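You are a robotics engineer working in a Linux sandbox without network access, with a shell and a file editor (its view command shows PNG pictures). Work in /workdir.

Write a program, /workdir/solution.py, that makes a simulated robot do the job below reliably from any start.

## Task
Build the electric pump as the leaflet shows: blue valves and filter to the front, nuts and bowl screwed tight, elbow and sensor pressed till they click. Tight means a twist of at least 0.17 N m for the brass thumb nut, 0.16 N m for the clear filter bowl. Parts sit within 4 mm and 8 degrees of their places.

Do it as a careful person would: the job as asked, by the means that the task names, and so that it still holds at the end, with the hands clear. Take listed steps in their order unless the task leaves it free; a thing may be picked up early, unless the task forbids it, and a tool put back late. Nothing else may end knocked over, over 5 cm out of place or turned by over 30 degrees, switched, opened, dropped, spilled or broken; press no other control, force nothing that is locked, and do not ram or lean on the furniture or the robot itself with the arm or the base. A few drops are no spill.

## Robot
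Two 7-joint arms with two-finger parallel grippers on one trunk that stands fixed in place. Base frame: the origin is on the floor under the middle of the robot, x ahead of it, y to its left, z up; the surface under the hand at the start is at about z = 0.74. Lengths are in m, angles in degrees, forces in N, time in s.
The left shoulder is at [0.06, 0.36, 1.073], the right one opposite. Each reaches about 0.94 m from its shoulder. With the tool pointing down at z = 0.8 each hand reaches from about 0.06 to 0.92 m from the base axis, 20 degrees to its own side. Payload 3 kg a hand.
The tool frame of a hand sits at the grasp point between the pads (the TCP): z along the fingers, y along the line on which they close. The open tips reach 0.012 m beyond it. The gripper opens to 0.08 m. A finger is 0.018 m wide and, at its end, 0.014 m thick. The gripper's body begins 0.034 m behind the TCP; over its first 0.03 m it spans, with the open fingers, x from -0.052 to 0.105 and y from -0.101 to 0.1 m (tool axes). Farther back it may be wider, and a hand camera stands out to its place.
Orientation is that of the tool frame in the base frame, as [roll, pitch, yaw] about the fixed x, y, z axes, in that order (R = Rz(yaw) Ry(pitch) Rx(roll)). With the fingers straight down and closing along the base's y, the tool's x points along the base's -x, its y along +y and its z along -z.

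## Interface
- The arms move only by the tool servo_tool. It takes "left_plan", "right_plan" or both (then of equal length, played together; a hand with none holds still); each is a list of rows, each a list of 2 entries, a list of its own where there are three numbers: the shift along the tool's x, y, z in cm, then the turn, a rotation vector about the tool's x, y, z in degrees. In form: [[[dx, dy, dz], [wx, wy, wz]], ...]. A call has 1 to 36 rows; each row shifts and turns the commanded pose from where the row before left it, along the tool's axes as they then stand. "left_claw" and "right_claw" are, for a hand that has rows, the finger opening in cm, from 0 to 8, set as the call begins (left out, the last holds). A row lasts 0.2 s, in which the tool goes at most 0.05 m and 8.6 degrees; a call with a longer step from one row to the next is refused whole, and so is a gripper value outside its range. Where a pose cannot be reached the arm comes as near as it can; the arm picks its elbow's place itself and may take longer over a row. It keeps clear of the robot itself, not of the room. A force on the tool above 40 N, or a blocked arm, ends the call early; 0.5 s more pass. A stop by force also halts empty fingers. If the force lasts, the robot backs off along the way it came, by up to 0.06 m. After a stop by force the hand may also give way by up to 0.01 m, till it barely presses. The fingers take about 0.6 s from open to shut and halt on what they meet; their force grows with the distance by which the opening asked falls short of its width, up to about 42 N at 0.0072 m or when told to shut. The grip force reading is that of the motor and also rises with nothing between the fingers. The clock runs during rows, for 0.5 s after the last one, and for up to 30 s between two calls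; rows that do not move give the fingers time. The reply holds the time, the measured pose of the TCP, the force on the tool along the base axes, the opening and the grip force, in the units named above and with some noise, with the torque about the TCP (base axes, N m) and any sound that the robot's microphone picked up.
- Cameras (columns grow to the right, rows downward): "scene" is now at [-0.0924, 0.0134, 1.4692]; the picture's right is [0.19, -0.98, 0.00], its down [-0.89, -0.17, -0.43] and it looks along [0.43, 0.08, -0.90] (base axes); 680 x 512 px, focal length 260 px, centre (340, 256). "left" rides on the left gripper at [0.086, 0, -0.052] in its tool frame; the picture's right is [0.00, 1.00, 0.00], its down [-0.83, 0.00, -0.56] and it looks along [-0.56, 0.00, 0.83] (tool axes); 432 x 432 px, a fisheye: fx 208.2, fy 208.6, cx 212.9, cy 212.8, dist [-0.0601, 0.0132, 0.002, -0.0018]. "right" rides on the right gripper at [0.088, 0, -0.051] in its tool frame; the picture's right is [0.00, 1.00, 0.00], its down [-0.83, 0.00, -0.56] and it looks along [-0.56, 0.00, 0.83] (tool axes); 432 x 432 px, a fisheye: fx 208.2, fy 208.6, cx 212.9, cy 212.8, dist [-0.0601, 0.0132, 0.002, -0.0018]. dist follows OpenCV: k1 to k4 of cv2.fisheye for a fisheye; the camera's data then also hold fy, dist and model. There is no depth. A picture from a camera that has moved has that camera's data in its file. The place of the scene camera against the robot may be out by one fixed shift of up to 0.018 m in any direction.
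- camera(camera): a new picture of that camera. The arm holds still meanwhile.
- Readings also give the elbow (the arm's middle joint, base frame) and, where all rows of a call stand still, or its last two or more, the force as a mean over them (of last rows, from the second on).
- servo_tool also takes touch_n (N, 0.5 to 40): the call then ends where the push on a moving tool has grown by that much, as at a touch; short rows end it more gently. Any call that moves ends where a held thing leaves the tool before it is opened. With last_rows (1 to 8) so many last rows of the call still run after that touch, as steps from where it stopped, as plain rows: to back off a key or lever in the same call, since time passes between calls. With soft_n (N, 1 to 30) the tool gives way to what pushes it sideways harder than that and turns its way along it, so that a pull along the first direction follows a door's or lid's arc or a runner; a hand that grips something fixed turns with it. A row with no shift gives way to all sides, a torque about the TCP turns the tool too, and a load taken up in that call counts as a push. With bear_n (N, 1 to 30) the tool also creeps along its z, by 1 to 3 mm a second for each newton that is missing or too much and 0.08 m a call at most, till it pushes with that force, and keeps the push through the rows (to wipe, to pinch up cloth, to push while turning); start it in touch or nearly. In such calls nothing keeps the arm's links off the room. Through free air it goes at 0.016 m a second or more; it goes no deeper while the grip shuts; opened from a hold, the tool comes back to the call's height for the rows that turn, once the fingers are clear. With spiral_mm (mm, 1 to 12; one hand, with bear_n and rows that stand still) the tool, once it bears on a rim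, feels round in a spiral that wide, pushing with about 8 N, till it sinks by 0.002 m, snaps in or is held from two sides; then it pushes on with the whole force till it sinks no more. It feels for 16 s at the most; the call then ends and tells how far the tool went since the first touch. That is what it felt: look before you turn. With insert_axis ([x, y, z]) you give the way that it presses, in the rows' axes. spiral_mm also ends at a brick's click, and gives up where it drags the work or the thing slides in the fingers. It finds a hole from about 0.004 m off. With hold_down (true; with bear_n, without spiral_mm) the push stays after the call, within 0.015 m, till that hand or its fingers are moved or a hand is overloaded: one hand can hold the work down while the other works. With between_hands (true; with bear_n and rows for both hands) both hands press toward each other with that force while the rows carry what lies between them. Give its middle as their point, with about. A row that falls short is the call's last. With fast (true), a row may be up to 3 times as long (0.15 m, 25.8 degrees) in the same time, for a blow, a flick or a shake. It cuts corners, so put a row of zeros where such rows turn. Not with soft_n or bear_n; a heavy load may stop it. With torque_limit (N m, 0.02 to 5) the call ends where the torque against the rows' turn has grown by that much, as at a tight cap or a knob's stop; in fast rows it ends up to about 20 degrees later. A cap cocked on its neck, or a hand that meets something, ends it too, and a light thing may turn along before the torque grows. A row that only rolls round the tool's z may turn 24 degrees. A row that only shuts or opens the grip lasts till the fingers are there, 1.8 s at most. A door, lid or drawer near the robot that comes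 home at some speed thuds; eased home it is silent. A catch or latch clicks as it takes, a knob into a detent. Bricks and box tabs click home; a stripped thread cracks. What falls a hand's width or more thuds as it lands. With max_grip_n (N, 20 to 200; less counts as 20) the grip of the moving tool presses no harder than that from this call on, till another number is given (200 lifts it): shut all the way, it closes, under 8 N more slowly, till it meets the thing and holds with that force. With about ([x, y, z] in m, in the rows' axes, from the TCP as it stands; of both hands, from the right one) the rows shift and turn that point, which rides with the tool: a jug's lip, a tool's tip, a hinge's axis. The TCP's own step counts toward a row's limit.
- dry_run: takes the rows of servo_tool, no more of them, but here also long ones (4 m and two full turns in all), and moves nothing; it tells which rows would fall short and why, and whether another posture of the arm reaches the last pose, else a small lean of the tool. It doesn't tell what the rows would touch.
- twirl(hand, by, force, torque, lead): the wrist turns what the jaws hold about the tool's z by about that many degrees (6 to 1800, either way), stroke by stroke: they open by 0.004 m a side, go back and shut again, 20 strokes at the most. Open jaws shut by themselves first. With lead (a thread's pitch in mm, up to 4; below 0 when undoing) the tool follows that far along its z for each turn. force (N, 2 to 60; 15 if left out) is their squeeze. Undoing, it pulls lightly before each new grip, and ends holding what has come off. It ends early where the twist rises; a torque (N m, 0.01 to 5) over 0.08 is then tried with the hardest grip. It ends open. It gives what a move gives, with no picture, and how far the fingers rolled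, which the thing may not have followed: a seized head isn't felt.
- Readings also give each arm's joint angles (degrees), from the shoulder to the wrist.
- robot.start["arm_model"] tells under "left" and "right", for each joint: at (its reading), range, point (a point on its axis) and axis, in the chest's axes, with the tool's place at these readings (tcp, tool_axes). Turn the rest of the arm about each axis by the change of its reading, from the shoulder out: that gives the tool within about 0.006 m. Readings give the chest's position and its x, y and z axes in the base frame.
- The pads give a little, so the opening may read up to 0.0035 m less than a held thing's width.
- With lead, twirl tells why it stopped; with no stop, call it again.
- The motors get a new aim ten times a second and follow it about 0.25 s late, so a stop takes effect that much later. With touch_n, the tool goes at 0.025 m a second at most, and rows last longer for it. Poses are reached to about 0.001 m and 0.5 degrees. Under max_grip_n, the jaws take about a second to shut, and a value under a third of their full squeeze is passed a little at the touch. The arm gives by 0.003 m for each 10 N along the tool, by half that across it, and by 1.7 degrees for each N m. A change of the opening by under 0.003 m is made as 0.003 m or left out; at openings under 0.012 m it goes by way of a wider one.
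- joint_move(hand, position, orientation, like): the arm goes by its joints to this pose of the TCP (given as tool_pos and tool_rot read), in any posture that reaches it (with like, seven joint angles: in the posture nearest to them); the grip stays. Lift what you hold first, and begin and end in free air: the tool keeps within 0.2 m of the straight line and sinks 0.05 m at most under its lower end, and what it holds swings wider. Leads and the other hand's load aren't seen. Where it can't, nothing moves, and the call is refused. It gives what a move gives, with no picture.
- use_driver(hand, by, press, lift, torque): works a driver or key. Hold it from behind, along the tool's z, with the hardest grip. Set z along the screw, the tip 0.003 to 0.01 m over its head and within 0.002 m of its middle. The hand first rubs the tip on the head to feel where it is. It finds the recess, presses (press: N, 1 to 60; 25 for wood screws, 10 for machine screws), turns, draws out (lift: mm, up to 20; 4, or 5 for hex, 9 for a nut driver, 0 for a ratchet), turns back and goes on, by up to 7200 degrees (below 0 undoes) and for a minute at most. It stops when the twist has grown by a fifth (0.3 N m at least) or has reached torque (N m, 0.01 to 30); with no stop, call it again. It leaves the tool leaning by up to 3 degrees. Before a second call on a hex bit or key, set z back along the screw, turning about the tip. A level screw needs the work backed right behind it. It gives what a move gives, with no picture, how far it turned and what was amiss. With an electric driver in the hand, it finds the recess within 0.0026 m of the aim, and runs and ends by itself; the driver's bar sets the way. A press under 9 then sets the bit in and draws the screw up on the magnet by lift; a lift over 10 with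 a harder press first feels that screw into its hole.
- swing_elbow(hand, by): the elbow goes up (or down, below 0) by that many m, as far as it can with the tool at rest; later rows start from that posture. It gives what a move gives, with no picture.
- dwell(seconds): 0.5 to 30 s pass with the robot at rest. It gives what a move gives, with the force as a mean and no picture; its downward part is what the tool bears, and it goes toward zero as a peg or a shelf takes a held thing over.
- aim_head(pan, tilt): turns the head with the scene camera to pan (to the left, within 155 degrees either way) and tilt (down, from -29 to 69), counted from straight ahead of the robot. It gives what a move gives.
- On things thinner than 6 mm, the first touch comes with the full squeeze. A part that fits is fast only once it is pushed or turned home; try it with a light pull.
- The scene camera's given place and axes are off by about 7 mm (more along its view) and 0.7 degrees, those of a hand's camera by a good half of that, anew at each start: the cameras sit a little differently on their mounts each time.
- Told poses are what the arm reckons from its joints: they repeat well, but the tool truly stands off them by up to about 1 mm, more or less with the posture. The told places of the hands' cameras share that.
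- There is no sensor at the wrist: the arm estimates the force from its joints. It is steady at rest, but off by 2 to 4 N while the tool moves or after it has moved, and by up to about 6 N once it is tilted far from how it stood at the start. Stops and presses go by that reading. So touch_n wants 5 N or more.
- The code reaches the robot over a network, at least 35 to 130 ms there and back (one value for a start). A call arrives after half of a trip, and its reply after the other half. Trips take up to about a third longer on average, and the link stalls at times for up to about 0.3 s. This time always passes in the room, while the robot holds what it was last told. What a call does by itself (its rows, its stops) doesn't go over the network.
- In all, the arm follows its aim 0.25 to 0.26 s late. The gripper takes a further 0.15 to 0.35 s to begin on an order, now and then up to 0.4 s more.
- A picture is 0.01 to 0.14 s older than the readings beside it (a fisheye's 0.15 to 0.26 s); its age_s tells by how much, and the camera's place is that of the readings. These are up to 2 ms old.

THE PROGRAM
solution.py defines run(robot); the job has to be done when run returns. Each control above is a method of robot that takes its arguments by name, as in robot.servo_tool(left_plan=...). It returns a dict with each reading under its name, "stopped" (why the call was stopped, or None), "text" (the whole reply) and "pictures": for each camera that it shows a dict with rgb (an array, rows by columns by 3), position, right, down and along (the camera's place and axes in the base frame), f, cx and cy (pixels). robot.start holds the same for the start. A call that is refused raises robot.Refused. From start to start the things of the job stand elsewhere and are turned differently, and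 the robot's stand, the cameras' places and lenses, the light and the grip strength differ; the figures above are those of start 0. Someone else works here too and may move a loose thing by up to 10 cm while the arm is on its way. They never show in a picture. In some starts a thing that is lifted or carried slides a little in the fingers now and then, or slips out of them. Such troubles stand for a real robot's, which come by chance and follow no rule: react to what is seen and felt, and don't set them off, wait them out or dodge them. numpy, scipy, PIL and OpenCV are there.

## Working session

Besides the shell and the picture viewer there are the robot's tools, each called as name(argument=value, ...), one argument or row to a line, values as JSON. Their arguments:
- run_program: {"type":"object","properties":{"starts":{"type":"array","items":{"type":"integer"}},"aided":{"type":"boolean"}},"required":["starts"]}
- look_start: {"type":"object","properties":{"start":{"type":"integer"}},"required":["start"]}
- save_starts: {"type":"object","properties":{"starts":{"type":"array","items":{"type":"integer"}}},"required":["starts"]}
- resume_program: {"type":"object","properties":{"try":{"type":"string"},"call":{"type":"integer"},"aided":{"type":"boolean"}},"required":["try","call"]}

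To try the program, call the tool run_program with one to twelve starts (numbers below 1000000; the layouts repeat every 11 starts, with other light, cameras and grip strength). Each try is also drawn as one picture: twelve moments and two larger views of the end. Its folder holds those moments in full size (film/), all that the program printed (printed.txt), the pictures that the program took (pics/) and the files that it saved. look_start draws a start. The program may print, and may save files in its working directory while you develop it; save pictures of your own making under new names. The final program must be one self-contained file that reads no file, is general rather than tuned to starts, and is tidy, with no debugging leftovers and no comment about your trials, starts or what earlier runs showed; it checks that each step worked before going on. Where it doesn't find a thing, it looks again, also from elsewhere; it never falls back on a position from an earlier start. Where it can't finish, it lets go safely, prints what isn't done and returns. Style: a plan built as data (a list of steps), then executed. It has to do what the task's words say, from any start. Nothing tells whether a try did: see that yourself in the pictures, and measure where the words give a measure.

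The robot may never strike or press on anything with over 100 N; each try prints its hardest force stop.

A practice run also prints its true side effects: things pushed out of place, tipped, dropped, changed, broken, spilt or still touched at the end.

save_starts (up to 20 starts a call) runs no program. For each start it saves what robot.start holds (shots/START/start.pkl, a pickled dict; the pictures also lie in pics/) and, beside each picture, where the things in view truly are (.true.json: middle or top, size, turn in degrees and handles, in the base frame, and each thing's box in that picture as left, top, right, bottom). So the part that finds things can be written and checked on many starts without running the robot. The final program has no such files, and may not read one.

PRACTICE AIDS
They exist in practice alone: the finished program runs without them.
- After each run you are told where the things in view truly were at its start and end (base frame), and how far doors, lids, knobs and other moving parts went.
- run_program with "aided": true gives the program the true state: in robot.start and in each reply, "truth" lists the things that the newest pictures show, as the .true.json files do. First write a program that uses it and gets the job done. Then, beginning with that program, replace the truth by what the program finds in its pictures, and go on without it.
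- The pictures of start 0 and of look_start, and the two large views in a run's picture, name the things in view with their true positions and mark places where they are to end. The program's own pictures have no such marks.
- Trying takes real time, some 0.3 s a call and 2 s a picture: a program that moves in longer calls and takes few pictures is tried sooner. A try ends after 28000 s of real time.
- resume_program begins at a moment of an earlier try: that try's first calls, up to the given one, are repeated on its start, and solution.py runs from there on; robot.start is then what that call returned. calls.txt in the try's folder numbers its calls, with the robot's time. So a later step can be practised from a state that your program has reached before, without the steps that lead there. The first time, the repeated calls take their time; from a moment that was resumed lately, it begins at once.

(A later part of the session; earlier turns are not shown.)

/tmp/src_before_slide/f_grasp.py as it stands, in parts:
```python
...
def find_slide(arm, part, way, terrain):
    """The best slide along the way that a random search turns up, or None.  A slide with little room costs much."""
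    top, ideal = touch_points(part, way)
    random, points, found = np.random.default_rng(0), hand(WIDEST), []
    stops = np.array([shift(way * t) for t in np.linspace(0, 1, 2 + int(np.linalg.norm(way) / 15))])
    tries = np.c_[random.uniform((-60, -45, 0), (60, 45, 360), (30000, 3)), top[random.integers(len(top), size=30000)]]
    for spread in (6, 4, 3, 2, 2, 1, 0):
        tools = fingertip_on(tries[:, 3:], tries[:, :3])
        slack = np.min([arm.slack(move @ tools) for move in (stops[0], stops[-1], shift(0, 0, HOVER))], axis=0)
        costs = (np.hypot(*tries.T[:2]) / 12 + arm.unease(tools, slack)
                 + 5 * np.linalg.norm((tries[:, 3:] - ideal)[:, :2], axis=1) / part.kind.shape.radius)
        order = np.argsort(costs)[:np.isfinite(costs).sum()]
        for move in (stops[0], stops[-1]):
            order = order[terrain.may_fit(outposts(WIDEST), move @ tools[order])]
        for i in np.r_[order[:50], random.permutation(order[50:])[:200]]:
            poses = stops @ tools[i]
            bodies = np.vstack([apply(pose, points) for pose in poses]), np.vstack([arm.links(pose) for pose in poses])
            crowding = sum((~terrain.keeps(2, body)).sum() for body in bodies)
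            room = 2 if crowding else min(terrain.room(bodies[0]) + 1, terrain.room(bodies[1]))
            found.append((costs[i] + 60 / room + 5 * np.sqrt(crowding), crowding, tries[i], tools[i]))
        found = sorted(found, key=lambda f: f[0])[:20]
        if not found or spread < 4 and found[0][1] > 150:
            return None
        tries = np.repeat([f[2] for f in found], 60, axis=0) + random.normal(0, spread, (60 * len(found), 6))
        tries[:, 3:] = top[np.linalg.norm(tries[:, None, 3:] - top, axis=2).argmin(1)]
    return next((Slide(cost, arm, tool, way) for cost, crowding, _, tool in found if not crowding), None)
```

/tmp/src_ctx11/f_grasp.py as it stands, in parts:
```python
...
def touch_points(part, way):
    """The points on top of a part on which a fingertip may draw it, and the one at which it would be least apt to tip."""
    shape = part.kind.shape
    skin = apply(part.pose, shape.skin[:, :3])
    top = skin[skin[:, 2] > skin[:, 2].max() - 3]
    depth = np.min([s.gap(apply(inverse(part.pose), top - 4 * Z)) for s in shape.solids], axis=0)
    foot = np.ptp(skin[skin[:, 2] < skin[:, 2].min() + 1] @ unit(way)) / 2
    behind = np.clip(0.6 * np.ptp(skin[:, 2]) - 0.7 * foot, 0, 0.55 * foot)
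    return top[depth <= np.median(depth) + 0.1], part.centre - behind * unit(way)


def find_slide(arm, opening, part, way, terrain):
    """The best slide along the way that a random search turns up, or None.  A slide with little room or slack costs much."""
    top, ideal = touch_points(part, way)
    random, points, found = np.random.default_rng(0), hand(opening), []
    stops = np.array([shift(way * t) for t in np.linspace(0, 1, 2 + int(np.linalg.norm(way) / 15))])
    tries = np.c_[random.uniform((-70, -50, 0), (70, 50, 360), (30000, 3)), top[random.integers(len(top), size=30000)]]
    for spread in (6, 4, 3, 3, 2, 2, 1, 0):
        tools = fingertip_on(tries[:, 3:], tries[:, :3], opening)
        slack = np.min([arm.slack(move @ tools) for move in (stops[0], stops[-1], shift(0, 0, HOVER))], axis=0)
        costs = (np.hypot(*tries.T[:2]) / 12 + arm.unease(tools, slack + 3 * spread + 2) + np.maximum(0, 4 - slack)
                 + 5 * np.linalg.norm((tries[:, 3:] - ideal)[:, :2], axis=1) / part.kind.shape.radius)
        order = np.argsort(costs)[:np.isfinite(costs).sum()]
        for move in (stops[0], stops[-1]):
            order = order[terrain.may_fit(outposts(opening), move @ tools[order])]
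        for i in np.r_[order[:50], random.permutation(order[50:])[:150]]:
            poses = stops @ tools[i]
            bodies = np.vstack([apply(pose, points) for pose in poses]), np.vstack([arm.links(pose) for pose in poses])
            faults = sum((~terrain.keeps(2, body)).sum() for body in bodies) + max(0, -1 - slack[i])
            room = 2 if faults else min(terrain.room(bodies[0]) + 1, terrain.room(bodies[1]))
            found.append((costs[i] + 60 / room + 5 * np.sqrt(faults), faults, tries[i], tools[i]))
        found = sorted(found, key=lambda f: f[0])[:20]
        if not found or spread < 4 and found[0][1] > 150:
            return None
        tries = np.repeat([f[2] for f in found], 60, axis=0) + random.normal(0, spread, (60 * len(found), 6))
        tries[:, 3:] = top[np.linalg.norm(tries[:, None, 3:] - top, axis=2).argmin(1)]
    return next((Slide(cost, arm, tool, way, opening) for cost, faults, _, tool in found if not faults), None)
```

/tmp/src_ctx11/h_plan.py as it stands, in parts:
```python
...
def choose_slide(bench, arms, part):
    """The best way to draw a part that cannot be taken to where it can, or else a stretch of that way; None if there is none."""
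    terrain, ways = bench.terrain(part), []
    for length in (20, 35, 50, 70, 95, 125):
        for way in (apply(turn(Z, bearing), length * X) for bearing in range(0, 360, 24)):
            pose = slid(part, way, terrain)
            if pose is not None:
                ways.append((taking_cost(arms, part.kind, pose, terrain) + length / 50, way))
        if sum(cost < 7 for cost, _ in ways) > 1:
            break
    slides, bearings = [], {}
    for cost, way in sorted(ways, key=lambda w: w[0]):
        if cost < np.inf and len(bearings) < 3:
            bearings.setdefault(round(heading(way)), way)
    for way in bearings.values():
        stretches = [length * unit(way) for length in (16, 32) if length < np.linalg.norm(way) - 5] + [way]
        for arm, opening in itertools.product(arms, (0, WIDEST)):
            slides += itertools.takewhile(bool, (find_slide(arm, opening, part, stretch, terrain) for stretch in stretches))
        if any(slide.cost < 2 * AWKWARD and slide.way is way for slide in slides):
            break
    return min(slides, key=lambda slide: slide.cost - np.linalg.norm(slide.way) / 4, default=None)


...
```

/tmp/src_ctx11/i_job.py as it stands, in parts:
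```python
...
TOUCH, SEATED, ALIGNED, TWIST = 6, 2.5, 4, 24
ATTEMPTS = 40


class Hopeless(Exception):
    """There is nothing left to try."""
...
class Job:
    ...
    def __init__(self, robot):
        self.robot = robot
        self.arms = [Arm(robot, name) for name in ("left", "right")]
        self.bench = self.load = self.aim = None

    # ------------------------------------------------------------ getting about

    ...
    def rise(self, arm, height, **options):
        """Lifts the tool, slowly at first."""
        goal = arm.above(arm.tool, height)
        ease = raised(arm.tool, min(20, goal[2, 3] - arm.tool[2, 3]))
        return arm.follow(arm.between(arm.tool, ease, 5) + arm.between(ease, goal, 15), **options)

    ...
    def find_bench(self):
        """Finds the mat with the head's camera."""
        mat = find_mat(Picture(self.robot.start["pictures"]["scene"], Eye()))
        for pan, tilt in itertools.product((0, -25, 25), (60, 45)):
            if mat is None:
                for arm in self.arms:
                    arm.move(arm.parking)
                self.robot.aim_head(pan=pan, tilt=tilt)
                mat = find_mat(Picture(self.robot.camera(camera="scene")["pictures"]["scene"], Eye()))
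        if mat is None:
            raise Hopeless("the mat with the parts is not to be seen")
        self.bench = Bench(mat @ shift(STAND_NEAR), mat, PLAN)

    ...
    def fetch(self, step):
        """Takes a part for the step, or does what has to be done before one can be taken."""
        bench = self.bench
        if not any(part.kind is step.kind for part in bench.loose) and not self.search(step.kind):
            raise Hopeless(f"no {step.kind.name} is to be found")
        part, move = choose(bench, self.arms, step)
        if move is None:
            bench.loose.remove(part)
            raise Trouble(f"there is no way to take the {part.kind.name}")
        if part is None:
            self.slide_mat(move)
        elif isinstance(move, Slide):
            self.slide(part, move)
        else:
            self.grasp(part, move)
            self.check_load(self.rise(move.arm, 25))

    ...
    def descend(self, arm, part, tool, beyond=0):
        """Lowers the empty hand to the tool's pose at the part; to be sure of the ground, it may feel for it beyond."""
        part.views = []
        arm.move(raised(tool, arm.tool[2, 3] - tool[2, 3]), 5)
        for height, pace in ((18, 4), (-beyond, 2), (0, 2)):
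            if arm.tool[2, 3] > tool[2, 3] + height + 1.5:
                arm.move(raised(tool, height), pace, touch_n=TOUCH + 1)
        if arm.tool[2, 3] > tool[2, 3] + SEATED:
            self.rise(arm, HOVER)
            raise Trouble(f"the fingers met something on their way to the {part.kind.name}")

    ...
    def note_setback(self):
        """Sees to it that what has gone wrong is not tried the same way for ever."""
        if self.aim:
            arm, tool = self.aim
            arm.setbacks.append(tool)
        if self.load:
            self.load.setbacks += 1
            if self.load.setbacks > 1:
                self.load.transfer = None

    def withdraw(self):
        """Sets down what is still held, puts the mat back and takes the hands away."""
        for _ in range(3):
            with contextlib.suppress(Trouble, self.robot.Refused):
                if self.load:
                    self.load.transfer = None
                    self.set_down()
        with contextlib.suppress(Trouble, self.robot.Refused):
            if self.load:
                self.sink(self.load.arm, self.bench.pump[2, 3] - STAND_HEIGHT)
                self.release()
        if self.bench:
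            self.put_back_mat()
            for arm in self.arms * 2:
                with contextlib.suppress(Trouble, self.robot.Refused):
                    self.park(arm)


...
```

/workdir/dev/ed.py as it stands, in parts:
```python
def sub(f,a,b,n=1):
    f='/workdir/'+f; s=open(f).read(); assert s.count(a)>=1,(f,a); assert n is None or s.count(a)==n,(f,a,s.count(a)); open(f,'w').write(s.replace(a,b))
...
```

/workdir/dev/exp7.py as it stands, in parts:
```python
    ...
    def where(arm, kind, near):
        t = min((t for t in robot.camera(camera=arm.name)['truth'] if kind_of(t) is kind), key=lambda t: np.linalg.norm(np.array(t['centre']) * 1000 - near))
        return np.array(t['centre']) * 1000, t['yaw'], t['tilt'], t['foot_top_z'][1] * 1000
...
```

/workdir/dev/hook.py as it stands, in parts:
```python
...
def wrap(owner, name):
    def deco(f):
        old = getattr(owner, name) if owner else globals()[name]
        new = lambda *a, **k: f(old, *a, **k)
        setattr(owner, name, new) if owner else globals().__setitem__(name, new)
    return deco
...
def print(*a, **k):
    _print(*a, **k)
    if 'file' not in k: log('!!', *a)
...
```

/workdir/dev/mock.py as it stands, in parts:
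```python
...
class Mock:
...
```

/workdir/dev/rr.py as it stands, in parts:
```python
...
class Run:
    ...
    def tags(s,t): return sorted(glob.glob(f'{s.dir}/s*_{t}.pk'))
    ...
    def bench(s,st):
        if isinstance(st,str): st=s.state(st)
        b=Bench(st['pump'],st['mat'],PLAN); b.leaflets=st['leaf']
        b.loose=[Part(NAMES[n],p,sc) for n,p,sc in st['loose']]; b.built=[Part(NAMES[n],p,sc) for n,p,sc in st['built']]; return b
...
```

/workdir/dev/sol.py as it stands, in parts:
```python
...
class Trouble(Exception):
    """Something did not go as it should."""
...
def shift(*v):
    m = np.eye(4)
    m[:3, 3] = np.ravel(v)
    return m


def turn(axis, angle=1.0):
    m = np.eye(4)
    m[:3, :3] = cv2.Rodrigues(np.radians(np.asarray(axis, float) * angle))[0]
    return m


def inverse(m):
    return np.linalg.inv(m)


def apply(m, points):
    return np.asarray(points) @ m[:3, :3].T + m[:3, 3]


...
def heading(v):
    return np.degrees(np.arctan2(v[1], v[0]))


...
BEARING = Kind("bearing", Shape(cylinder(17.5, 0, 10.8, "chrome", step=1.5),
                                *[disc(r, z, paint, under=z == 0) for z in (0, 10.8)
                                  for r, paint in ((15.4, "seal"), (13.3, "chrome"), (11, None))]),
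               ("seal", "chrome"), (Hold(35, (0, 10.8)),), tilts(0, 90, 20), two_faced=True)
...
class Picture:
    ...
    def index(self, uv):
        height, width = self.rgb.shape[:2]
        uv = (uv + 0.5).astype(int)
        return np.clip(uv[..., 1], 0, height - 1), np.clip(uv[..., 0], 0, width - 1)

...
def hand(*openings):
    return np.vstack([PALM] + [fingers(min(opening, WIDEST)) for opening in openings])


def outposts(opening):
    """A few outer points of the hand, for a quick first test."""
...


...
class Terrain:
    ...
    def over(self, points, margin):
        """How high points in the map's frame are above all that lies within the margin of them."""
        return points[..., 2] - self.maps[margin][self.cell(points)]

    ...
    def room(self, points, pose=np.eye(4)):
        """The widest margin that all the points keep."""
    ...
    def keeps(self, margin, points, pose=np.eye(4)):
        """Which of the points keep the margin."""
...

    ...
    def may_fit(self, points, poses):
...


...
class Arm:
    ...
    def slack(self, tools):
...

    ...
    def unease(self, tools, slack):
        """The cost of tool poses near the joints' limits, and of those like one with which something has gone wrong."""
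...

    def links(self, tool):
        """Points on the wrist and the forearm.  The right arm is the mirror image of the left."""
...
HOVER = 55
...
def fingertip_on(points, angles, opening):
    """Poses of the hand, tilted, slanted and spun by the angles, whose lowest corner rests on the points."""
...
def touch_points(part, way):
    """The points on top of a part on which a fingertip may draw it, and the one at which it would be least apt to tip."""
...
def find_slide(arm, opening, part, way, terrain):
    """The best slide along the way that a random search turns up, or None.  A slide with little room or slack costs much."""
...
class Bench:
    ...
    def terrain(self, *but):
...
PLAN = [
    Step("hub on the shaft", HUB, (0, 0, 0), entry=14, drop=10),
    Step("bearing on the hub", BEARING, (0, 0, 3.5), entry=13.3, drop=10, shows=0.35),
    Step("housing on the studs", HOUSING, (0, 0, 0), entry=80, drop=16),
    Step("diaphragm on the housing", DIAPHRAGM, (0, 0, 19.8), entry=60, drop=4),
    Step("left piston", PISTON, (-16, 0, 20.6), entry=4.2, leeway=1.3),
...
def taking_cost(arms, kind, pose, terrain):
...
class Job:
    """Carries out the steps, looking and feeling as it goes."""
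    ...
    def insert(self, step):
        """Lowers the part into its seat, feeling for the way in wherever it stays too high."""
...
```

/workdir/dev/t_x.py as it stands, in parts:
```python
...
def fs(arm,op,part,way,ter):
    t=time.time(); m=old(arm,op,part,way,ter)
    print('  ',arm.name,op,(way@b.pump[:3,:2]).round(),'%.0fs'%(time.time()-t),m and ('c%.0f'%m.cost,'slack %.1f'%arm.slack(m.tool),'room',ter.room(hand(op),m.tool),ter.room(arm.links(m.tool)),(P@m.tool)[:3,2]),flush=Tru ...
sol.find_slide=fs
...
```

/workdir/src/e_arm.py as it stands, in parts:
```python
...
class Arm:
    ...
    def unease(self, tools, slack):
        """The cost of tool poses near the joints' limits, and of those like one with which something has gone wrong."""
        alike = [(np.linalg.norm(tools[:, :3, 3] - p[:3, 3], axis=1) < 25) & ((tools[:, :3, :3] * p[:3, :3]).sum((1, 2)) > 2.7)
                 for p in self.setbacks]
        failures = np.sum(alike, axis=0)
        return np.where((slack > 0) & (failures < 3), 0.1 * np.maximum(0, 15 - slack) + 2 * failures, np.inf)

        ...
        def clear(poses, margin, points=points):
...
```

```bash
cd /workdir; for r in runs/*_start431 runs/*_start442; do echo $r; awk '/== bearing/,/== housing/' $r/log.txt | cut -c1-150 | head -70; done; awk '/== bearing/,/== housing/' runs/025_start453/log.txt | cut -c1-170 | head -12
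```

```text
runs/021_start431
52 121s == bearing on the hub cpu 75
52 121s pull mat right [  2.6 -44.9   0. ]
56 166s     servo  z 760.2 w 0.0 [-0.9  0.8  1.7] TOUCH  
57 173s     servo {'bear_n': 12} z 760.2 w 0.0 [ 2.8  3.5 11. ]   
62 180s   mat [43.4  1.3] -0.1
62 180s slide bearing [42. 92.] left c25 [13.8 -8. ] 15
67 224s   saw bearing 0.64 moved 1 e[-0.4  0.8  1.2] tilt 0/0
70 231s     servo  z 771.9 w 79.8 [-0.4  0.5  0.4] the arm was blocked  
72 234s     servo  z 774.2 w 79.8 [ 1.3 -0.5  0.6] the arm was blocked  
72 234s !! bearing on the hub: the fingers met something on their way to the bearing
72 234s slide bearing [41. 93.] left c27 [15.9 -1.7] 24
77 276s   saw bearing 0.60 moved 1 e[-1.6  0.9  1.2] tilt 0/0
80 284s     servo  z 791.5 w 79.8 [ 0.1  0.7 -0.1] the arm was blocked (hand on something outside)  
82 288s     servo {'bear_n': 5} z 789.8 w 79.8 [ 0.6 -0.5 -0.9] the arm was blocked (hand on something outside)  
83 290s slide bearing [57. 90.] right c17 [49.7 -5.3] 21
88 334s   saw bearing 0.46 moved 11 e[-1.3 -4.6  1.2] tilt 0/0
88 334s !! bearing on the hub: the bearing lies otherwise than it seemed
88 334s slide bearing [46. 92.] right c27 [69.6 -7.5] 20
92 374s   saw bearing 0.71 moved 4 e[-0.3 -0.3  1.2] tilt 0/0
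92 374s !! bearing on the hub: the bearing lies otherwise than it seemed
92 374s slide bearing [42. 93.] left c26 [13.8 -8. ] 20
94 411s     swing {'by': np.float64(0.0774531810213457)} z 1149.4 w 79.8 [-0.1  1.3  0.9]   
96 417s   saw bearing 0.66 moved 0 e[-0.4 -0.6  1.2] tilt 0/0
99 424s     servo  z 780.3 w 79.8 [0.7 0.8 0.8] TOUCH  
100 432s     servo {'bear_n': 5} z 782.3 w 79.8 [ 2.8 -1.2 -3.7] the arm was blocked  
101 435s slide bearing [56. 85.] right c19 [ 43.2 -25.1] 44
103 472s     swing {'by': np.float64(0.07414637459300093)} z 1152.7 w 79.8 [-0.1  0.5  0.7]   
107 478s   saw bearing 0.84 moved 9 e[0.4 0.2 1.2] tilt 0/0
107 478s !! bearing on the hub: the bearing lies otherwise than it seemed
107 478s slide bearing [48. 90.] right c24 [49.7 -5.3] 22
111 516s   saw bearing 0.74 moved 0 e[0.3 0.1 1.2] tilt 0/0
115 531s     servo {'bear_n': 5} z 765.9 w 79.8 [0.7 3.2 5.4]   
116 534s take bearing [98. 84.] right c13 40 40 (0, 0, 3.5)
120 548s   saw bearing 0.74 moved 1 e[ 0.4 -0.3  1.2] tilt 0/0
128 571s   held w33.0 before e[ 0.3 -0.8  1.1] tilt 0/0 after e[ 0.3 -0.8  1.1] tilt 0/0
131 576s     servo  z 863.8 w 33.0 [-0.4  1.5  1.1] TOUCH  
131 576s   in 0.7
136 582s   inspect 0.73 [0.1 0.6 0. ] -89 e[-0.2  0.1  0.7] tilt 0/0
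136 582s == housing on the studs cpu 1140
runs/024_start442
52 119s == bearing on the hub cpu 49
52 119s pull mat right [  2.6 -44.9   0. ]
55 160s     servo  z 760.4 w 0.0 [-1.1  1.1  1.8] TOUCH  
56 167s     servo {'bear_n': 12} z 760.2 w 0.0 [-3.8  7.2 12.7]   
61 176s   mat [42.4  1. ] 0.1
61 176s slide bearing [42. 93.] left c25 [13.9 -8. ] 16
66 220s   saw bearing 0.64 moved 1 e[-0.7  0.3  0.8] tilt 0/0
69 226s     servo  z 786.9 w 79.8 [-0.2 -0.4 -1.4] the arm was blocked (hand on something outside)  
70 227s     servo  z 787.3 w 79.8 [ 0.4 -1.8  0.4] the arm was blocked (hand on something outside)  
71 229s !! bearing on the hub: the fingers met something on their way to the bearing
71 229s slide bearing [40. 92.] left c26 [13.9 -8. ] 22
74 269s   saw bearing 0.56 moved 1 e[0.4 0.2 0.8] tilt 0/0
77 277s     servo  z 795.0 w 79.8 [-1.5 -2.1 -0.4] the arm was blocked (hand on something outside)  
78 279s     servo  z 784.4 w 79.8 [ 0.1 -1.2 -1.3] the arm was blocked  
79 281s     servo {'bear_n': 5} z 789.6 w 79.8 [ 0.8 -1.4  0.1] the arm was blocked (hand on something outside)  
80 283s slide bearing [54. 85.] left c20 [ 43.3 -25. ] 10
85 325s   saw bearing 0.56 moved 17 e[-0.2  1.2 -1.6] tilt 1/0
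85 325s !! bearing on the hub: the bearing lies otherwise than it seemed
85 325s slide bearing [40. 93.] left c30 [13.9 -8. ] 15
89 360s   saw bearing 0.64 moved 3 e[-0.3 -0.1  0.8] tilt 0/0
92 366s     servo  z 785.5 w 79.8 [ 0.2 -0.3  2.1] the arm was blocked (hand on something outside)  
93 368s     servo  z 786.0 w 79.8 [ 1.8 -1.1  2.1] the arm was blocked (hand on something outside)  
94 371s !! bearing on the hub: the fingers met something on their way to the bearing
94 371s slide bearing [41. 93.] left c27 [13.9 -8. ] 20
97 410s   saw bearing 0.48 moved 3 e[-1.2 -0.2  3.2] tilt 1/0
100 416s     servo  z 784.3 w 79.8 [ 0.2 -1.1 -0.1] the arm was blocked  
102 419s !! bearing on the hub: the fingers met something on their way to the bearing
102 419s slide bearing [41. 92.] left c27 [ 60.7 -34.9] 39
105 460s   saw bearing 0.62 moved 2 e[-1.3 -0.9  0.8] tilt 0/0
108 467s     servo  z 817.9 w 79.8 [ 0.7  1.5 -0.6] the arm was blocked (hand on something outside)  
109 469s     servo  z 806.4 w 79.8 [-1.2  1.3 -0.4] the arm was blocked  
110 472s !! bearing on the hub: the fingers met something on their way to the bearing
110 472s slide bearing [42. 92.] left c29 [ 26. -15.] 16
114 506s   saw bearing 0.57 moved 1 e[-0.6  0.3  0.8] tilt 0/0
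117 513s     servo  z 799.1 w 79.8 [-0.4 -0.6 -0.7] the arm was blocked (hand on something outside)  
118 516s     servo  z 788.6 w 79.8 [-0.2  0.  -0.4] the arm was blocked  
119 518s !! bearing on the hub: the fingers met something on their way to the bearing
119 518s slide bearing [40. 92.] left c27 [13.9 -8. ] 18
122 557s   saw bearing 0.57 moved 1 e[-0.1  0.   0.8] tilt 0/0
125 564s     servo  z 788.3 w 79.8 [-1.6  0.7  3.2] the arm was blocked (hand on something outside)  
126 566s     servo  z 789.0 w 79.8 [ 0.5 -0.8 -0.3] the arm was blocked  
127 568s !! bearing on the hub: the fingers met something on their way to the bearing
127 568s slide bearing [41. 93.] left c30 [15.9 -1.7] 38
132 611s   saw bearing 0.56 moved 2 e[-1.5 -0.8  0.8] tilt 0/0
135 617s     servo  z 801.6 w 79.8 [ 1.9  2.3 -0.6] the arm was blocked  
137 621s !! bearing on the hub: the fingers met something on their way to the bearing
137 621s slide bearing [41. 91.] left c28 [13.9 -8. ] 27
139 655s   saw bearing 0.59 moved 1 e[-0.7  0.3  0.8] tilt 0/0
142 661s     servo  z 802.9 w 79.8 [-1.6 -0.9  0.6] the arm was blocked (hand on something outside)  
143 663s     servo  z 803.9 w 79.8 [ 2.9  0.6 -3.2] the arm was blocked (hand on something outside)  
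144 666s !! bearing on the hub: the fingers met something on their way to the bearing
144 666s slide bearing [40. 92.] left c31 [13.9 -8. ] 22
146 703s   saw bearing 0.51 moved 1 e[0.8 0.2 0.8] tilt 0/0
150 712s     servo {'bear_n': 5} z 788.3 w 79.8 [-0.7 -1.7 -0.5] the arm was blocked (hand on something outside)  
151 714s slide bearing [54. 86.] right c21 [49.7 -5.2] 21
156 756s   saw bearing 0.57 moved 17 e[ 1.8  0.7 -0.5] tilt 1/0
156 756s !! bearing on the hub: the bearing lies otherwise than it seemed
156 756s slide bearing [40. 95.] left c41 [ 26. -15.] 15
161 802s   saw bearing 0.57 moved 3 e[-0.4 -0.3  1.9] tilt 1/0
164 809s     servo  z 784.7 w 79.8 [ 0.3 -0.2  1.7] the arm was blocked (hand on something outside)  
165 811s     servo  z 786.0 w 79.8 [-0.8 -1.4  0.8] the arm was blocked (hand on something outside)  
166 813s !! bearing on the hub: the fingers met something on their way to the bearing
166 813s slide bearing [41. 93.] left c30 [13.9 -8. ] 22
169 852s   saw bearing 0.56 moved 2 e[0.2 0.8 0.8] tilt 0/0
172 860s     servo  z 793.9 w 79.8 [-1.7 -1.1 -0.2] the arm was blocked (hand on something outside)  
174 864s !! bearing on the hub: the fingers met something on their way to the bearing
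174 864s slide bearing [40. 93.] left c32 [29.8 -3.1] 40
179 907s   saw bearing 0.62 moved 3 e[-1.9 -0.6  0.8] tilt 0/0
182 914s     servo  z 803.7 w 79.8 [-1.1  2.4 -1.9] the arm was blocked (hand on something outside)  
184 918s !! bearing on the hub: the fingers met something on their way to the bearing
52 120s == bearing on the hub cpu 59
52 120s pull mat right [  3.9 -69.9   0. ]
55 161s     servo  z 760.0 w 0.0 [-1.8  0.1  0.7] TOUCH  
56 168s     servo {'bear_n': 12} z 759.9 w 0.0 [-1.5  5.5 11.6]   
61 176s   mat [67.  -0.7] 0.1
61 176s slide bearing [41. 93.] right c30 [13.9 -8. ] 58
65 217s   saw bearing 0.85 moved 2 e[ 0.7 -1.4 -0.3] tilt 0/0
68 223s     servo  z 764.4 w 0.0 [-1.2  0.1  0.8] TOUCH  
69 231s     servo {'bear_n': 5} z 758.5 w 0.0 [-1.   1.9  4.9]   
70 233s slide bearing [57. 85.] right c15 [ 43.3 -25. ] 44
74 268s   saw bearing 0.43 moved 19 e[-4.7 -5.5 11.8] tilt 90/0
74 268s !! bearing on the hub: the bearing lies otherwise than it seemed
```

```bash
cd /workdir/dev; cat > t_y.py <<'E'
from rr import *
import time, mock, sys, sol
rob=mock.Mock(0); job=Job(rob)
r=Run('025_start453'); b=r.bench(r.tags('choose')[2]); P=inverse(b.pump)
part=[p for p in b.loose if p.kind is BEARING][0]; ter=b.terrain(part)
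print('part',apply(P,part.centre),'leaf',[(P@l)[:3,3].round() for l in b.leaflets],[round(heading((P@l)[:3,0])) for l in b.leaflets],'mat',(P@b.mat)[:3,3].round())
print([(p.kind.name,apply(P,p.centre)[:2].round()) for p in b.loose if np.linalg.norm(p.centre-part.centre)<200])
arm=job.arms[int(sys.argv[1])]; rng=np.random.default_rng(1)
top=part.centre+Z*5.4
for op in (0,40,80):
    pts=hand(op); N=400000
    ang=rng.uniform((-70,-50,0),(70,50,360),(N,3))
    best=[]
    for spread in (5,3,2,1,.5,0):
        tools=fingertip_on(np.tile(top,(len(ang),1)),ang,op)
        sl=arm.slack(tools); ok=np.where(sl>-30)[0]
        ok=ok[np.concatenate([ter.may_fit(outposts(op),tools[c]) for c in np.array_split(ok,20)])]
        ok=ok[np.argsort(-sl[ok])]
        n=0
        for i in ok[:6000]:
            if ter.keeps(2,arm.links(tools[i])).all() and ter.keeps(2,pts,tools[i]).all():
                best.append((sl[i],ang[i],tools[i])); n+=1
                if n>40: break
        best=sorted(best,key=lambda x:-x[0])[:40]
        if not best: break
        ang=np.repeat([x[1] for x in best],50,axis=0)+rng.normal(0,spread,(50*len(best),3))
    shown=[]
    for s,a,t in best:
        if all(np.abs(a-o).max()>15 for o in shown):
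            shown.append(a); print(arm.name,op,'slack %.1f'%s,a.round(),'z',(P@t)[:3,2].round(2),'y',(P@t)[:3,1].round(2),'room',ter.room(pts,t),ter.room(arm.links(t)),flush=True)
E
export OMP_NUM_THREADS=1 OPENBLAS_NUM_THREADS=1; (timeout 400 python3 t_y.py 0 > /tmp/y0.txt 2>&1 &); timeout 400 python3 t_y.py 1 > /tmp/y1.txt 2>&1; sleep 15; cat /tmp/y0.txt; tail -n +3 /tmp/y1.txt
```

```text
part [ 41.34  93.   -95.6 ] leaf [array([-275.,   47., -100.]), array([ 647.,   49., -100.])] [0, 0] mat [ 301.   41. -101.]
[('piston', array([216.,  29.])), ('bearing', array([41., 93.]))]
right 0 slack -15.1 [-26.  29.  16.] z [-0.54  0.31 -0.78] y [-0.84 -0.24  0.48] room 2 8
right 40 slack -16.3 [-29.  35.  24.] z [-0.65  0.23 -0.72] y [-0.75 -0.34  0.57] room 2 14
right 80 slack -11.9 [ 22.   0. 178.] z [ 0.01  0.38 -0.93] y [ 1.   -0.04  0.  ] room 2 5
right 80 slack -11.9 [-22.  -0.  -2.] z [ 0.01  0.38 -0.93] y [-1.    0.03 -0.  ] room 2 5
right 80 slack -12.0 [-22.  -0. 358.] z [ 0.02  0.38 -0.93] y [-1.    0.04 -0.  ] room 2 5
```

```bash
cd /workdir/dev; cat > t_y2.py <<'E'
from rr import *
import time, mock, sys, sol
rob=mock.Mock(0); job=Job(rob)
r=Run('025_start453'); b=r.bench(r.tags('choose')[2]); P=inverse(b.pump)
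part=[p for p in b.loose if p.kind is BEARING][0]; ter=b.terrain(part)
arm=job.arms[1]
top,ideal=touch_points(part,b.pump[:3,0]); print('r',np.unique(np.linalg.norm((top-part.centre)[:,:2],axis=1).round(1)))
for deg in (0,10,22.5):
  for L in (16,32,70):
    way=apply(turn(Z,deg),L*b.pump[:3,0]); t=time.time(); m=find_slide(arm,80,part,way,ter)
    print(deg,L,'%.0fs'%(time.time()-t),m and ('c%.0f'%m.cost,'slack %.1f'%arm.slack(m.tool),'room',ter.room(hand(80),m.tool),ter.room(arm.links(m.tool)),(P@m.tool)[:3,2].round(2),(P@m.tool)[:3,1].round(2),(P@m.tool)[:3,3].round(0)),'take',taking_cost(job.arms,BEARING,shift(way)@part.pose,ter),flush=True)
E
export OMP_NUM_THREADS=1 OPENBLAS_NUM_THREADS=1; timeout 400 python3 t_y2.py
```

```text
r [11.  11.8 12.2 12.5 12.9 13.  13.1 13.6 13.7 14.  14.3 14.4 14.9 15.2 15.5 15.6 15.8 16.1 16.3 16.4]
0 16 8s None take inf
0 32 10s None take inf
0 70 16s None take 5.771677282871939
10 16 7s None take inf
10 32 10s None take inf
10 70 14s None take 6.5419184489946804
22.5 16 8s None take inf
22.5 32 10s None take inf
22.5 70 13s None take inf
```

```bash
cd /workdir/dev; cat > t_y3.py <<'E'
from rr import *
import time, mock, sys, sol
rob=mock.Mock(0); job=Job(rob)
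r=Run('025_start453'); b=r.bench(r.tags('choose')[2]); P=inverse(b.pump)
part=[p for p in b.loose if p.kind is BEARING][0]; ter=b.terrain(part)
arm=job.arms[int(sys.argv[1])]; rng=np.random.default_rng(1)
top=part.centre+Z*5.4
def pen(pts):
    # how far the worst point is from keeping 1 mm, roughly, sideways or up
    q=apply(ter.frame,pts); o=ter.over(q,1); return (o<1).sum(), q[o<1]-(620,260,0)
for op in (0,80):
    pts=hand(op); N=60000
    ang=np.c_[rng.uniform((-70,-50,0),(70,50,360),(N,3)),rng.uniform(-14,14,(N,2))]
    best=[]
    for spread in (6,4,3,2,1,.5,0):
        rr=np.linalg.norm(ang[:,3:],axis=1,keepdims=True); ang[:,3:]*=np.minimum(1,14/rr)
        tools=fingertip_on(top+np.c_[ang[:,3:],np.zeros(len(ang))],ang[:,:3],op)
        sl=arm.slack(tools); ok=np.where(sl>-12)[0]
        ok=ok[np.concatenate([ter.may_fit(outposts(op),tools[c]) for c in np.array_split(ok,20)])]
        for i in rng.permutation(ok)[:2500]:
            n,_=pen(np.vstack([arm.links(tools[i]),apply(tools[i],pts)]))
            best.append((n+2*max(0,-sl[i]),sl[i],ang[i],tools[i]))
        best=sorted(best,key=lambda x:x[0])[:40]
        if not best: break
        ang=np.repeat([x[2] for x in best],50,axis=0)+rng.normal(0,spread,(50*len(best),5))
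    shown=[]
    for c,s,a,t in best:
        if all(np.abs(a-o).max()>15 for o in shown):
            shown.append(a); n,q=pen(arm.links(t)); n2,q2=pen(apply(t,pts))
            print(arm.name,op,'c%.0f slack %.1f'%(c,s),a.round(),'z',(P@t)[:3,2].round(2),'y',(P@t)[:3,1].round(2),'links',n,(q[:4]-(0,0,740)).round().tolist(),'hand',n2,(q2[:3]-(0,0,740)).round().tolist(),flush=True)
E
export OMP_NUM_THREADS=1 OPENBLAS_NUM_THREADS=1; (timeout 400 python3 t_y3.py 0 > /tmp/y0.txt 2>&1 &); timeout 400 python3 t_y3.py 1 > /tmp/y1.txt 2>&1; sleep 15; cat /tmp/y0.txt /tmp/y1.txt
```

```text
left 0 c2 slack 2.4 [ 15. -10. 140.   4. -13.] z [ 0.04  0.31 -0.95] y [ 0.75 -0.64 -0.18] links 2 [[45.0, 1.0, 157.0], [43.0, -1.0, 143.0]] hand 0 []
left 0 c2 slack 2.5 [-16.  -3.   6.  -4. -14.] z [ 0.02  0.29 -0.96] y [-0.99 -0.1  -0.05] links 2 [[44.0, 1.0, 160.0], [42.0, -1.0, 147.0]] hand 0 []
right 0 c0 slack 0.4 [ 59.  -0. 257. -11.  -9.] z [-0.84  0.19 -0.52] y [ 0.22  0.98 -0.  ] links 0 [] hand 0 []
right 80 c0 slack 0.2 [-31.  46.  22.  -8. -11.] z [-0.77  0.26 -0.59] y [-0.64 -0.25  0.72] links 0 [] hand 0 []
right 80 c0 slack 0.0 [ 24.   0. 184.  -5. -13.] z [-0.03  0.41 -0.91] y [1.   0.07 0.  ] links 0 [] hand 0 []
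```

```bash
cd /workdir; grep -H " slide " runs/025_start*/log.txt | grep -v start453 | sed 's/runs.025_start//; s/.log.txt//' | cut -c1-120; grep -H " slide " runs/024_start*/log.txt | grep -v start442 | sed 's/runs.024_start//; s/.log.txt//' | cut -c1-120
```

```text
451:110 275s slide diaphragm [ 61. 104.] right c15 [-14.2  32. ] 0
452:52 123s slide bearing [ 42. 156.] left c11 [ -4.2 -19.6] 8
454:61 180s slide bearing [356. 209.] right c12 [ -7.3 -34.2] 21
454:166 451s slide piston [ 37. 109.] right c9 [  9.4 -12.9] 19
454:176 509s slide piston [46. 95.] right c10 [ 11.8 -16.2] 31
456:158 390s slide piston [19. 96.] left c12 [ 30.3 -17.5] 10
457:172 441s slide valve plate [-185.   12.] left c5 [  7.2 -34.2] 0
458:136 322s slide piston [-8. 99.] right c7 [19.   6.2] 0
460:68 168s slide bearing [248. 199.] right c15 [-11.8 -16.2] 23
460:183 450s slide valve plate [ 22. 135.] left c12 [-20.6 -28.3] 24
460:191 520s slide valve plate [ 22. 135.] left c13 [-20.6 -28.3] 25
461:357 896s slide blue valve [  13. -121.] right c5 [ -4.2 -19.6] 0
441:52 119s slide bearing [ 42. 157.] left c11 [ -4.2 -19.6] 7
443:52 117s slide bearing [358. 208.] right c22 [-69.6  -7.4] 16
443:188 473s slide piston [ 37. 109.] left c10 [ 30.3 -17.5] 6
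445:142 346s slide piston [19. 99.] left c11 [ 43.3 -25. ] 11
446:154 356s slide valve plate [-185.   12.] left c5 [  7.3 -34.2] 4
449:197 444s slide valve plate [ 22. 135.] left c12 [-20.6 -28.3] 24
```

```bash
cd /workdir; python3 - <<'E'
import sys; sys.path.insert(0,'dev')
from ed import sub
sub('src/f_grasp.py','top[depth <= np.median(depth) + 0.1]','top[depth <= min(np.median(depth), depth.min() + 1) + 0.1]')
sub('src/f_grasp.py','costs = (np.hypot(*tries.T[:2]) / 12 + arm.unease(tools, slack + 3 * spread + 2)','costs = ((np.hypot(*tries.T[:2]) / 12) ** 2 + arm.unease(tools, slack + 3 * spread + 3)')
sub('src/f_grasp.py','faults = sum((~terrain.keeps(2, body)).sum() for body in bodies) + max(0, -1 - slack[i])','faults = sum((~terrain.keeps(margin, body)).sum() for margin, body in zip((1, 2), bodies)) + max(0, -2 - slack[i])')
sub('src/f_grasp.py','random.uniform((-70, -50, 0), (70, 50, 360), (30000, 3))','random.uniform((-60, -45, 0), (60, 45, 360), (30000, 3))')
sub('src/h_plan.py','for way in (apply(turn(Z, bearing), length * X) for bearing in range(0, 360, 24)):','for way in (apply(turn(Z, bearing), length * bench.pump[:3, 0]) for bearing in np.arange(0, 360, 22.5)):')
E
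python3 build.py --lib; export OMP_NUM_THREADS=1 OPENBLAS_NUM_THREADS=1; cd dev; (python3 t_x.py 025_start453 1 > /tmp/x1.txt 2>&1 &) ; python3 t_x.py 025_start453 2 > /tmp/x2.txt 2>&1; sleep 30; cat /tmp/x1.txt /tmp/x2.txt
```

```text
   left 0 [15. -6.] 7s None
   left 80 [15. -6.] 8s None
   right 0 [15. -6.] 5s None
   right 80 [15. -6.] 8s None
   left 0 [16. -0.] 8s None
   left 80 [16. -0.] 7s None
   right 0 [16. -0.] 6s None
   right 80 [16. -0.] 9s ('c43', 'slack -0.1', 'room', 1, 14, array([-0.03,  0.42, -0.91]))
   right 80 [32. -0.] 10s None
   left 0 [15.  6.] 7s None
   left 0 [15. -6.] 8s None
   left 80 [15. -6.] 8s None
   right 0 [15. -6.] 4s None
   right 80 [15. -6.] 7s None
   left 0 [16. -0.] 7s None
   left 80 [16. -0.] 8s None
   right 0 [16. -0.] 6s None
   right 80 [16. -0.] 8s ('c43', 'slack -0.1', 'room', 1, 14, array([-0.03,  0.42, -0.91]))
   right 80 [32. -0.] 8s ('c43', 'slack -0.1', 'room', 1, 14, array([-0.03,  0.42, -0.91]))
   right 80 [70. -0.] 15s None
133s [ 41.34  93.   -95.6 ] Slide ('right', np.float64(42.825895305622836), array([32., -0.]), np.float64(24.802759955665653))
```

```bash
cd /workdir; python3 - <<'E'
import sys; sys.path.insert(0,'dev')
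from ed import sub
sub('src/e_arm.py','(failures < 3)','(failures < 4)')
sub('src/e_arm.py','''and of those like one with which something has gone wrong."""''','''and of those like one that has had setbacks."""''')
sub('src/i_job.py','''            self.rise(arm, HOVER)
            raise Trouble(f"the fingers met something on their way to the {part.kind.name}")''','''            arm.setbacks.append(tool)
            self.rise(arm, HOVER)
            raise Trouble(f"the fingers met something on their way to the {part.kind.name}")''')
sub('src/i_job.py','''            bench.loose.remove(part)
            raise Trouble(f"there is no way to take the {part.kind.name}")''','''            bench.loose.remove(part)
            self.forget_setbacks()
            self.dead_ends += 1
            raise (Trouble if self.dead_ends < DEAD_ENDS else Hopeless)(f"there is no way to take the {part.kind.name}")''')
sub('src/i_job.py','ATTEMPTS = 40\n','# How many moves a step may take, and how often the whole job may come to a part that cannot be taken.\nATTEMPTS, DEAD_ENDS = 40, 6\n')
sub('src/i_job.py','''        self.bench = self.load = self.aim = None
''','''        self.bench = self.load = self.aim = None
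        self.dead_ends = 0
''')
sub('src/i_job.py','''        for arm in self.arms:
            arm.setbacks.clear()
        for _ in range(ATTEMPTS):''','''        self.forget_setbacks()
        for _ in range(ATTEMPTS):''')
sub('src/i_job.py','''    def withdraw(self):''','''    def forget_setbacks(self):
        for arm in self.arms:
            arm.setbacks.clear()

    def withdraw(self):''')
E
cat > dev/stop2.py <<'E'
# ---- dev: only the first steps
PLAN_ALL = PLAN
@wrap(Job, 'carry_out')
def _(old, job, step):
    if PLAN.index(step) > (3 if abs(job.bench.pump[0, 3] - 494) < 20 else 1): raise Hopeless('dev stop')
    old(job, step)
E
python3 build.py dev/hook.py dev/stop2.py; cat /tmp/x1.txt | tail -5; export OMP_NUM_THREADS=1 OPENBLAS_NUM_THREADS=1; cd dev; (timeout 500 python3 t_plan.py 0 1 3 > /tmp/p0.txt 2>&1 &); timeout 520 python3 t_plan.py 4 5 9 > /tmp/p1.txt 2>&1; cat /tmp/p0.txt /tmp/p1.txt | cut -c1-200 | tail -60
```

```text
   left 0 [15.  6.] 7s None
   left 80 [15.  6.] 7s None
   right 0 [15.  6.] 6s None
   right 80 [15.  6.] 5s None
179s None Slide ('right', 0, array([69.89,  4.  ]), np.float64(0.0))
/workdir/dev/sol.py:1101: UserWarning: Gimbal lock detected. Setting third angle to zero since it is not possible to uniquely determine all angles.
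  return self.read(self.robot.servo_tool(**options))
1 cpu 122 t 709.9 hubL3(0,0) beaL15(10,10) cpu12 houL7(10,10) cpu11 MAT right [-50.  -0.  -0.] diaL8(20,20) cpu10 pisL5(0,0) pisL5(10,10) plaL14(10,10) valL4(0,0) valL4(0,0) valL4(0,0) valL5(0,0) heaL
0 cpu 165 t 788.0 hubL7(0,0) cpu29 beaR6(0,0) cpu22 houL15(50,50) diaL5(10,10) pisL5(0,0) pisR20(40,40)>[   4. -116.] pisR5(0,0) plaR4(0,0) valL4(0,0) cpu10 valL4(0,0) valL4(0,0) valL17(11,90) heaL3(1
4 cpu 133 t 643.1 hubR8(10,10) beaR5(0,0) cpu13 houL8(10,10) cpu12 diaR5(10,10) pisL5(0,0) cpu16 pisR5(0,0) plaL10(20,20) valL4(0,0) valL4(0,0) valL4(0,0) valL5(10,10) heaL2(0,0) nutL5(0,0) nutL5(0,0)
5 cpu 275 t 786.9 hubR5(30,0) cpu11 beaR11(30,50) cpu20 houL9(10,10) cpu11 MAT right [-20.  -1.  -0.] diaR6(10,10) pisL5(0,0) SLIDE piston left [ 46. -19.] c12 lean 11 pisR10(20,20) cpu140 plaR3(10,10
```

```bash
cd /workdir/dev; export OMP_NUM_THREADS=1 OPENBLAS_NUM_THREADS=1; grep -h "^[0-9] cpu" /tmp/p0.txt /tmp/p1.txt | cut -c190-600; (timeout 560 python3 t_plan.py 3 > /tmp/p0.txt 2>&1 &); timeout 560 python3 t_plan.py 9 > /tmp/p1.txt 2>&1; sleep 5; cat /tmp/p0.txt /tmp/p1.txt | grep -v Gimbal | cut -c1-700 | tail -20
```

```text
5(0,0) heaL3(10,10) nutL5(0,0) nutL5(0,0) filR2(10,10) bowR7(0,0)>[208. -32.] bowL1(0,0) elbL1(0,0) senL5(10,10) MAT right [50.  0.  0.]
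90) heaL3(10,10) nutL5(0,0) nutL5(0,0) filL1(0,0) bowL1(0,0) senR9(0,0)>[ -80. -116.] elbL19(30,60)>[214.   0.] elbL1(0,0) cpu34 senR3(0,0)
 nutL5(0,0) filR1(0,0) bowR1(0,0) elbL1(0,0) senR4(0,0) cpu12
plaR3(10,10) valL4(0,0) cpu11 valR5(0,0) valL4(0,0) valL5(10,10) heaL2(0,0) nutR11(0,0)>[  64. -116.] nutL5(0,0) nutR5(0,0) filR1(0,0) bowR2(0,0) elbR4(20,20) senR4(0,0) cpu12 MAT right [20.  1.  0.]
  return self.read(self.robot.servo_tool(**options))
9 cpu 245 t 814.4 hubR3(0,0) diaR20(0,0)>[  28. -116.] beaR14(40,40) cpu21 houL7(10,10) diaL9(0,0) pisL5(0,0) pisR5(10,10) SLIDE valve plate left [ -6. -15.] c9 lean 4 SLIDE valve plate left [-14. -14.] c8 lean 5 plaL13(10,10) cpu122 valL4(0,0) cpu10 valR24(1,1)>[  44. -109.] valR16(11,90)>[-16. -12.] valL4(0,0) cpu11 valL4(0,0) valL5(10,10) heaL2(0,0) nutL5(0,0) nutR5(0,0) filR1(0,0) bowR1(0,0) elbL4(20,20) cpu12 senR4(10,10) cpu10
```

```bash
cd /workdir/dev; sleep 100; cat /tmp/p0.txt | grep -v Gimbal | cut -c1-900; ps aux | grep t_plan | head -3; cat t_plan.py; for s in 440 451 462; do grep -h " take \| slide " ../runs/02[45]_start$s/log.txt 2>/dev/null | awk '{printf "%s ", $0; print ""}' | cut -c1-90 | uniq | head -24; done
```

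```text
agent    10717  0.0  0.0   7696  3248 ?        S    02:26   0:00 timeout 560 python3 t_plan.py 3
"""plans all steps on a layout with a kinematic stand-in and perfect sight"""
from util import *
import os, sol, time, sys, mock, io, contextlib
NAMES={k.name:k for k in KINDS.values()}
def go(s):
    rob=mock.Mock(0); job=Job(rob); cal=pickle.load(open(f'cal/{s}.pk','rb'))
    T=pickle.load(open(f'../runs/013_start{s}/T.pkl','rb'))
    b=job.bench=Bench(cal['pump'],cal['mat'],PLAN); b.leaflets=cal['leaf']
    b.loose=[Part(NAMES[n],p,sc) for n,p,sc in pickle.load(open(f'cal/{s}_found.pk','rb'))]
    for p in b.loose:
        t=[t for t in T if kind_of(t) is p.kind and np.linalg.norm(np.array(t['centre'])*1000-p.centre)<12]
        if t and t[0]['tilt']==0 and p.kind is not SENSOR and p.kind is not ELBOW: p.pose=pose_of(t[0]); p.pose[2,3]=t[0]['foot_top_z'][0]*1000+b.pump[2,3]-841
        elif t and t[0]['tilt']==101:
            r=resting_poses(p.kind,101,0); p.pose=shift(*t[0]['centre'][:2],0)@shift(*(np.array(t[0]['centre'][:2])*999),b.mat[2,3]+8)@r[(s*5)%12]
    Arm.look=lambda self:None; Job.search=lambda *a:False; Bench.review=lambda *a,**k:None; Bench.update=lambda *a,**k:None; sol.see_held=lambda p,k,h:h
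    Job.inspect=lambda self,arm,part,step:(self.look_aside(arm,arm.tool),Part(step.kind,self.bench.pump@shift(step.seat)))[1]
    out=[]; g0=Job.grasp; sv=rob.servo_tool
    class J(Job):
        def slide(self,part,sl):
            out.append('SLIDE %s %s %s c%.0f lean %.0f'%(part.kind.name,sl.arm.name,(sl.way@b.pump[:3,:2]).round(),sl.cost,angle_between(sl.tool[:3,2],-Z))); Job.slide(self,part,sl)
        def grasp(self,part,tr):
            arm=tr.arm; rob.width=tr.width; a,e=tr.start@tr.grip,tr.end@tr.grip
            out.append('%s%s%.0f(%.0f,%.0f)%s'%(part.kind.name.split()[-1][:3],arm.name[0].upper(),tr.cost,angle_between(a[:3,2],-Z),angle_between(e[:3,2],-Z),'' if tr.step in PLAN else '>%s'%apply(inverse(b.pump),tr.end[:3,3])[:2].round()))
            g0(self,part,tr)
        def insert(self,step):
            Job.insert(self,step); a=self.load.arm
            if not step.drop: a.move(raised(a.tool,8))
        def set_down(self):
            e=self.load.transfer.end if self.load.transfer else None; Job.set_down(self)
            if e is not None: self.bench.loose[-1].pose=e
        def slide_mat(self,sl):
            out.append('MAT %s %s'%(sl.arm.name,sl.way.round())); Job.slide_mat(self,sl)
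        def follow_mat(self,arm,way=0*X): self.bench=self.bench.with_mat(shift(way)@self.bench.mat)
    job.__class__=J
    def servo(**a):
        for h in ('left','right'):
            if a.get(h+'_claw')==0: a[h+'_claw']=rob.width/10-.1
        r=sv(**a); r['heard']='snap' if a.get('bear_n',0)>=20 else None; r['stopped']=None
        for arm in job.arms: r[arm.name+'_elbow']=[0,0,2]
        return r
    rob.servo_tool=servo; rob.twirl=lambda **a:dict(rob.state,**{'fingers rolled':2400,'stopped':'twist'})
    t0=time.process_time()
    for st in PLAN:
        if not any(p.kind is st.kind for p in job.bench.loose): out.append('NO '+st.name); continue
        t=time.process_time(); f=io.StringIO()
        with contextlib.redirect_stdout(f):
            try: job.carry_out(st)
            except Hopeless as e: out.append('HOPELESS '+st.name); job.load=None
        if os.environ.get("V"): print(s%11, st.name, "%.0f"%(time.process_time()-t), out[-3:], f.getvalue()[-200:], flush=True)
        if f.getvalue(): out.append(str(collections.Counter(f.getvalue().strip().split('\n'))))
        if time.process_time()-t>10: out.append('cpu%.0f'%(time.process_time()-t))
    job.withdraw()
    print(s%11,'cpu %.0f'%(time.process_time()-t0),'t',rob.state['t'],' '.join(out),flush=True)
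if __name__=='__main__':
    import multiprocessing as mp
    with mp.Pool(2,maxtasksperchild=1) as P: P.map(go,[308+int(a) for a in sys.argv[1:]] or range(308,319),1)
32 53s take hub [ 36. 149.] right c3 0 0 (0, 0, 0) 
52 118s take bearing [ 144. -173.] right c6 0 0 (0, 0, 3.5) 
72 167s take housing [   7. -116.] left c15 50 50 (0, 0, 0) 
93 223s take diaphragm [190. 115.] left c5 10 10 (0, 0, 19.8) 
114 288s take piston [267.  52.] left c5 0 0 (-16, 0, 20.6) 
134 332s take piston [331. 205.] right c21 40 40 to [   4. -116.] 
151 373s take piston [   4. -117.] right c5 0 0 (16, 0, 20.6) 
170 409s take valve plate [-170.  -91.] right c5 0 0 (0, 0, 25) 
189 451s take red valve [ 315. -115.] left c4 0 0 (-16, 12, 36.7) 
210 495s take red valve [ 204. -115.] left c4 0 0 (16, 12, 36.7) 
229 529s take blue valve [ 261. -114.] left c4 0 0 (-16, -12, 36.7) 
249 563s take blue valve [ 127. -107.] left c17 11 90 (16, -12, 36.7) 
268 599s take pump head [-322.  -64.] left c3 10 10 (0, 0, 42.8) 
289 650s take thumb nut [286. -54.] left c5 0 0 (-42, 0, 69.5) 
309 852s take thumb nut [285.  11.] left c5 0 0 (42, 0, 69.5) 
329 1048s take filter [286.  92.] right c1 0 0 (0, -48, 61) 
349 1086s take bowl [342.  64.] left c2 3 0 (0, -48, 73.7) 
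368 1190s take sensor [349.  10.] left c15 30 30 to [ -80. -116.] 
385 1260s take elbow [344. -41.] left c18 30 60 to [214.   0.] 
402 1299s take elbow [209.  -9.] left c1 0 0 (0, 41, 57.3) 
445 1378s take sensor [ -79. -116.] left c6 20 20 (0, 0, 62.8) 
32 55s take hub [ 35. 149.] right c3 0 0 (0, 0, 0) 
51 121s take bearing [ 144. -173.] right c6 0 0 (0, 0, 3.5) 
71 177s take housing [   7. -116.] left c15 50 50 (0, 0, 0) 
92 232s take diaphragm [191. 115.] left c5 10 10 (0, 0, 19.8) 
110 275s slide diaphragm [ 61. 104.] right c15 [-14.2  32. ] 0 
120 333s take diaphragm [ 46. 134.] right c11 0 0 (0, 0, 19.8) 
122 340s take diaphragm [ 49. 125.] right c27 0 0 to [196.  -8.] 
129 358s take diaphragm [ 50. 125.] right c29 0 0 to [196.  -8.] 
136 375s take diaphragm [ 50. 124.] right c31 0 0 to [196.  -8.] 
143 391s take diaphragm [ 50. 124.] right c33 0 0 to [196.  -8.] 
150 407s take diaphragm [ 50. 125.] right c35 0 0 to [196.  -8.] 
157 422s take diaphragm [ 50. 124.] right c37 0 0 to [196.  -8.] 
164 437s take diaphragm [ 50. 125.] right c39 0 0 to [196.  -8.] 
171 453s take diaphragm [ 50. 124.] right c41 0 0 to [   4. -116.] 
178 469s take diaphragm [ 50. 124.] right c42 0 0 to [   4. -116.] 
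185 486s take diaphragm [ 50. 124.] right c44 0 0 to [   4. -116.] 
192 502s take diaphragm [ 50. 125.] right c46 0 0 to [   4. -116.] 
199 518s take diaphragm [ 50. 124.] right c48 0 0 to [   4. -116.] 
206 534s take diaphragm [ 50. 124.] right c50 0 0 to [   4. -116.] 
213 552s take diaphragm [ 50. 124.] right c51 0 0 to [   4. -116.] 
220 571s take diaphragm [ 50. 124.] right c55 0 0 to [   4. -116.] 
227 590s take diaphragm [ 50. 125.] right c56 0 0 to [   4. -116.] 
234 609s take diaphragm [ 50. 125.] right c58 0 0 to [   4. -116.] 
241 629s take diaphragm [ 50. 125.] right c60 0 0 to [   4. -116.] 
```

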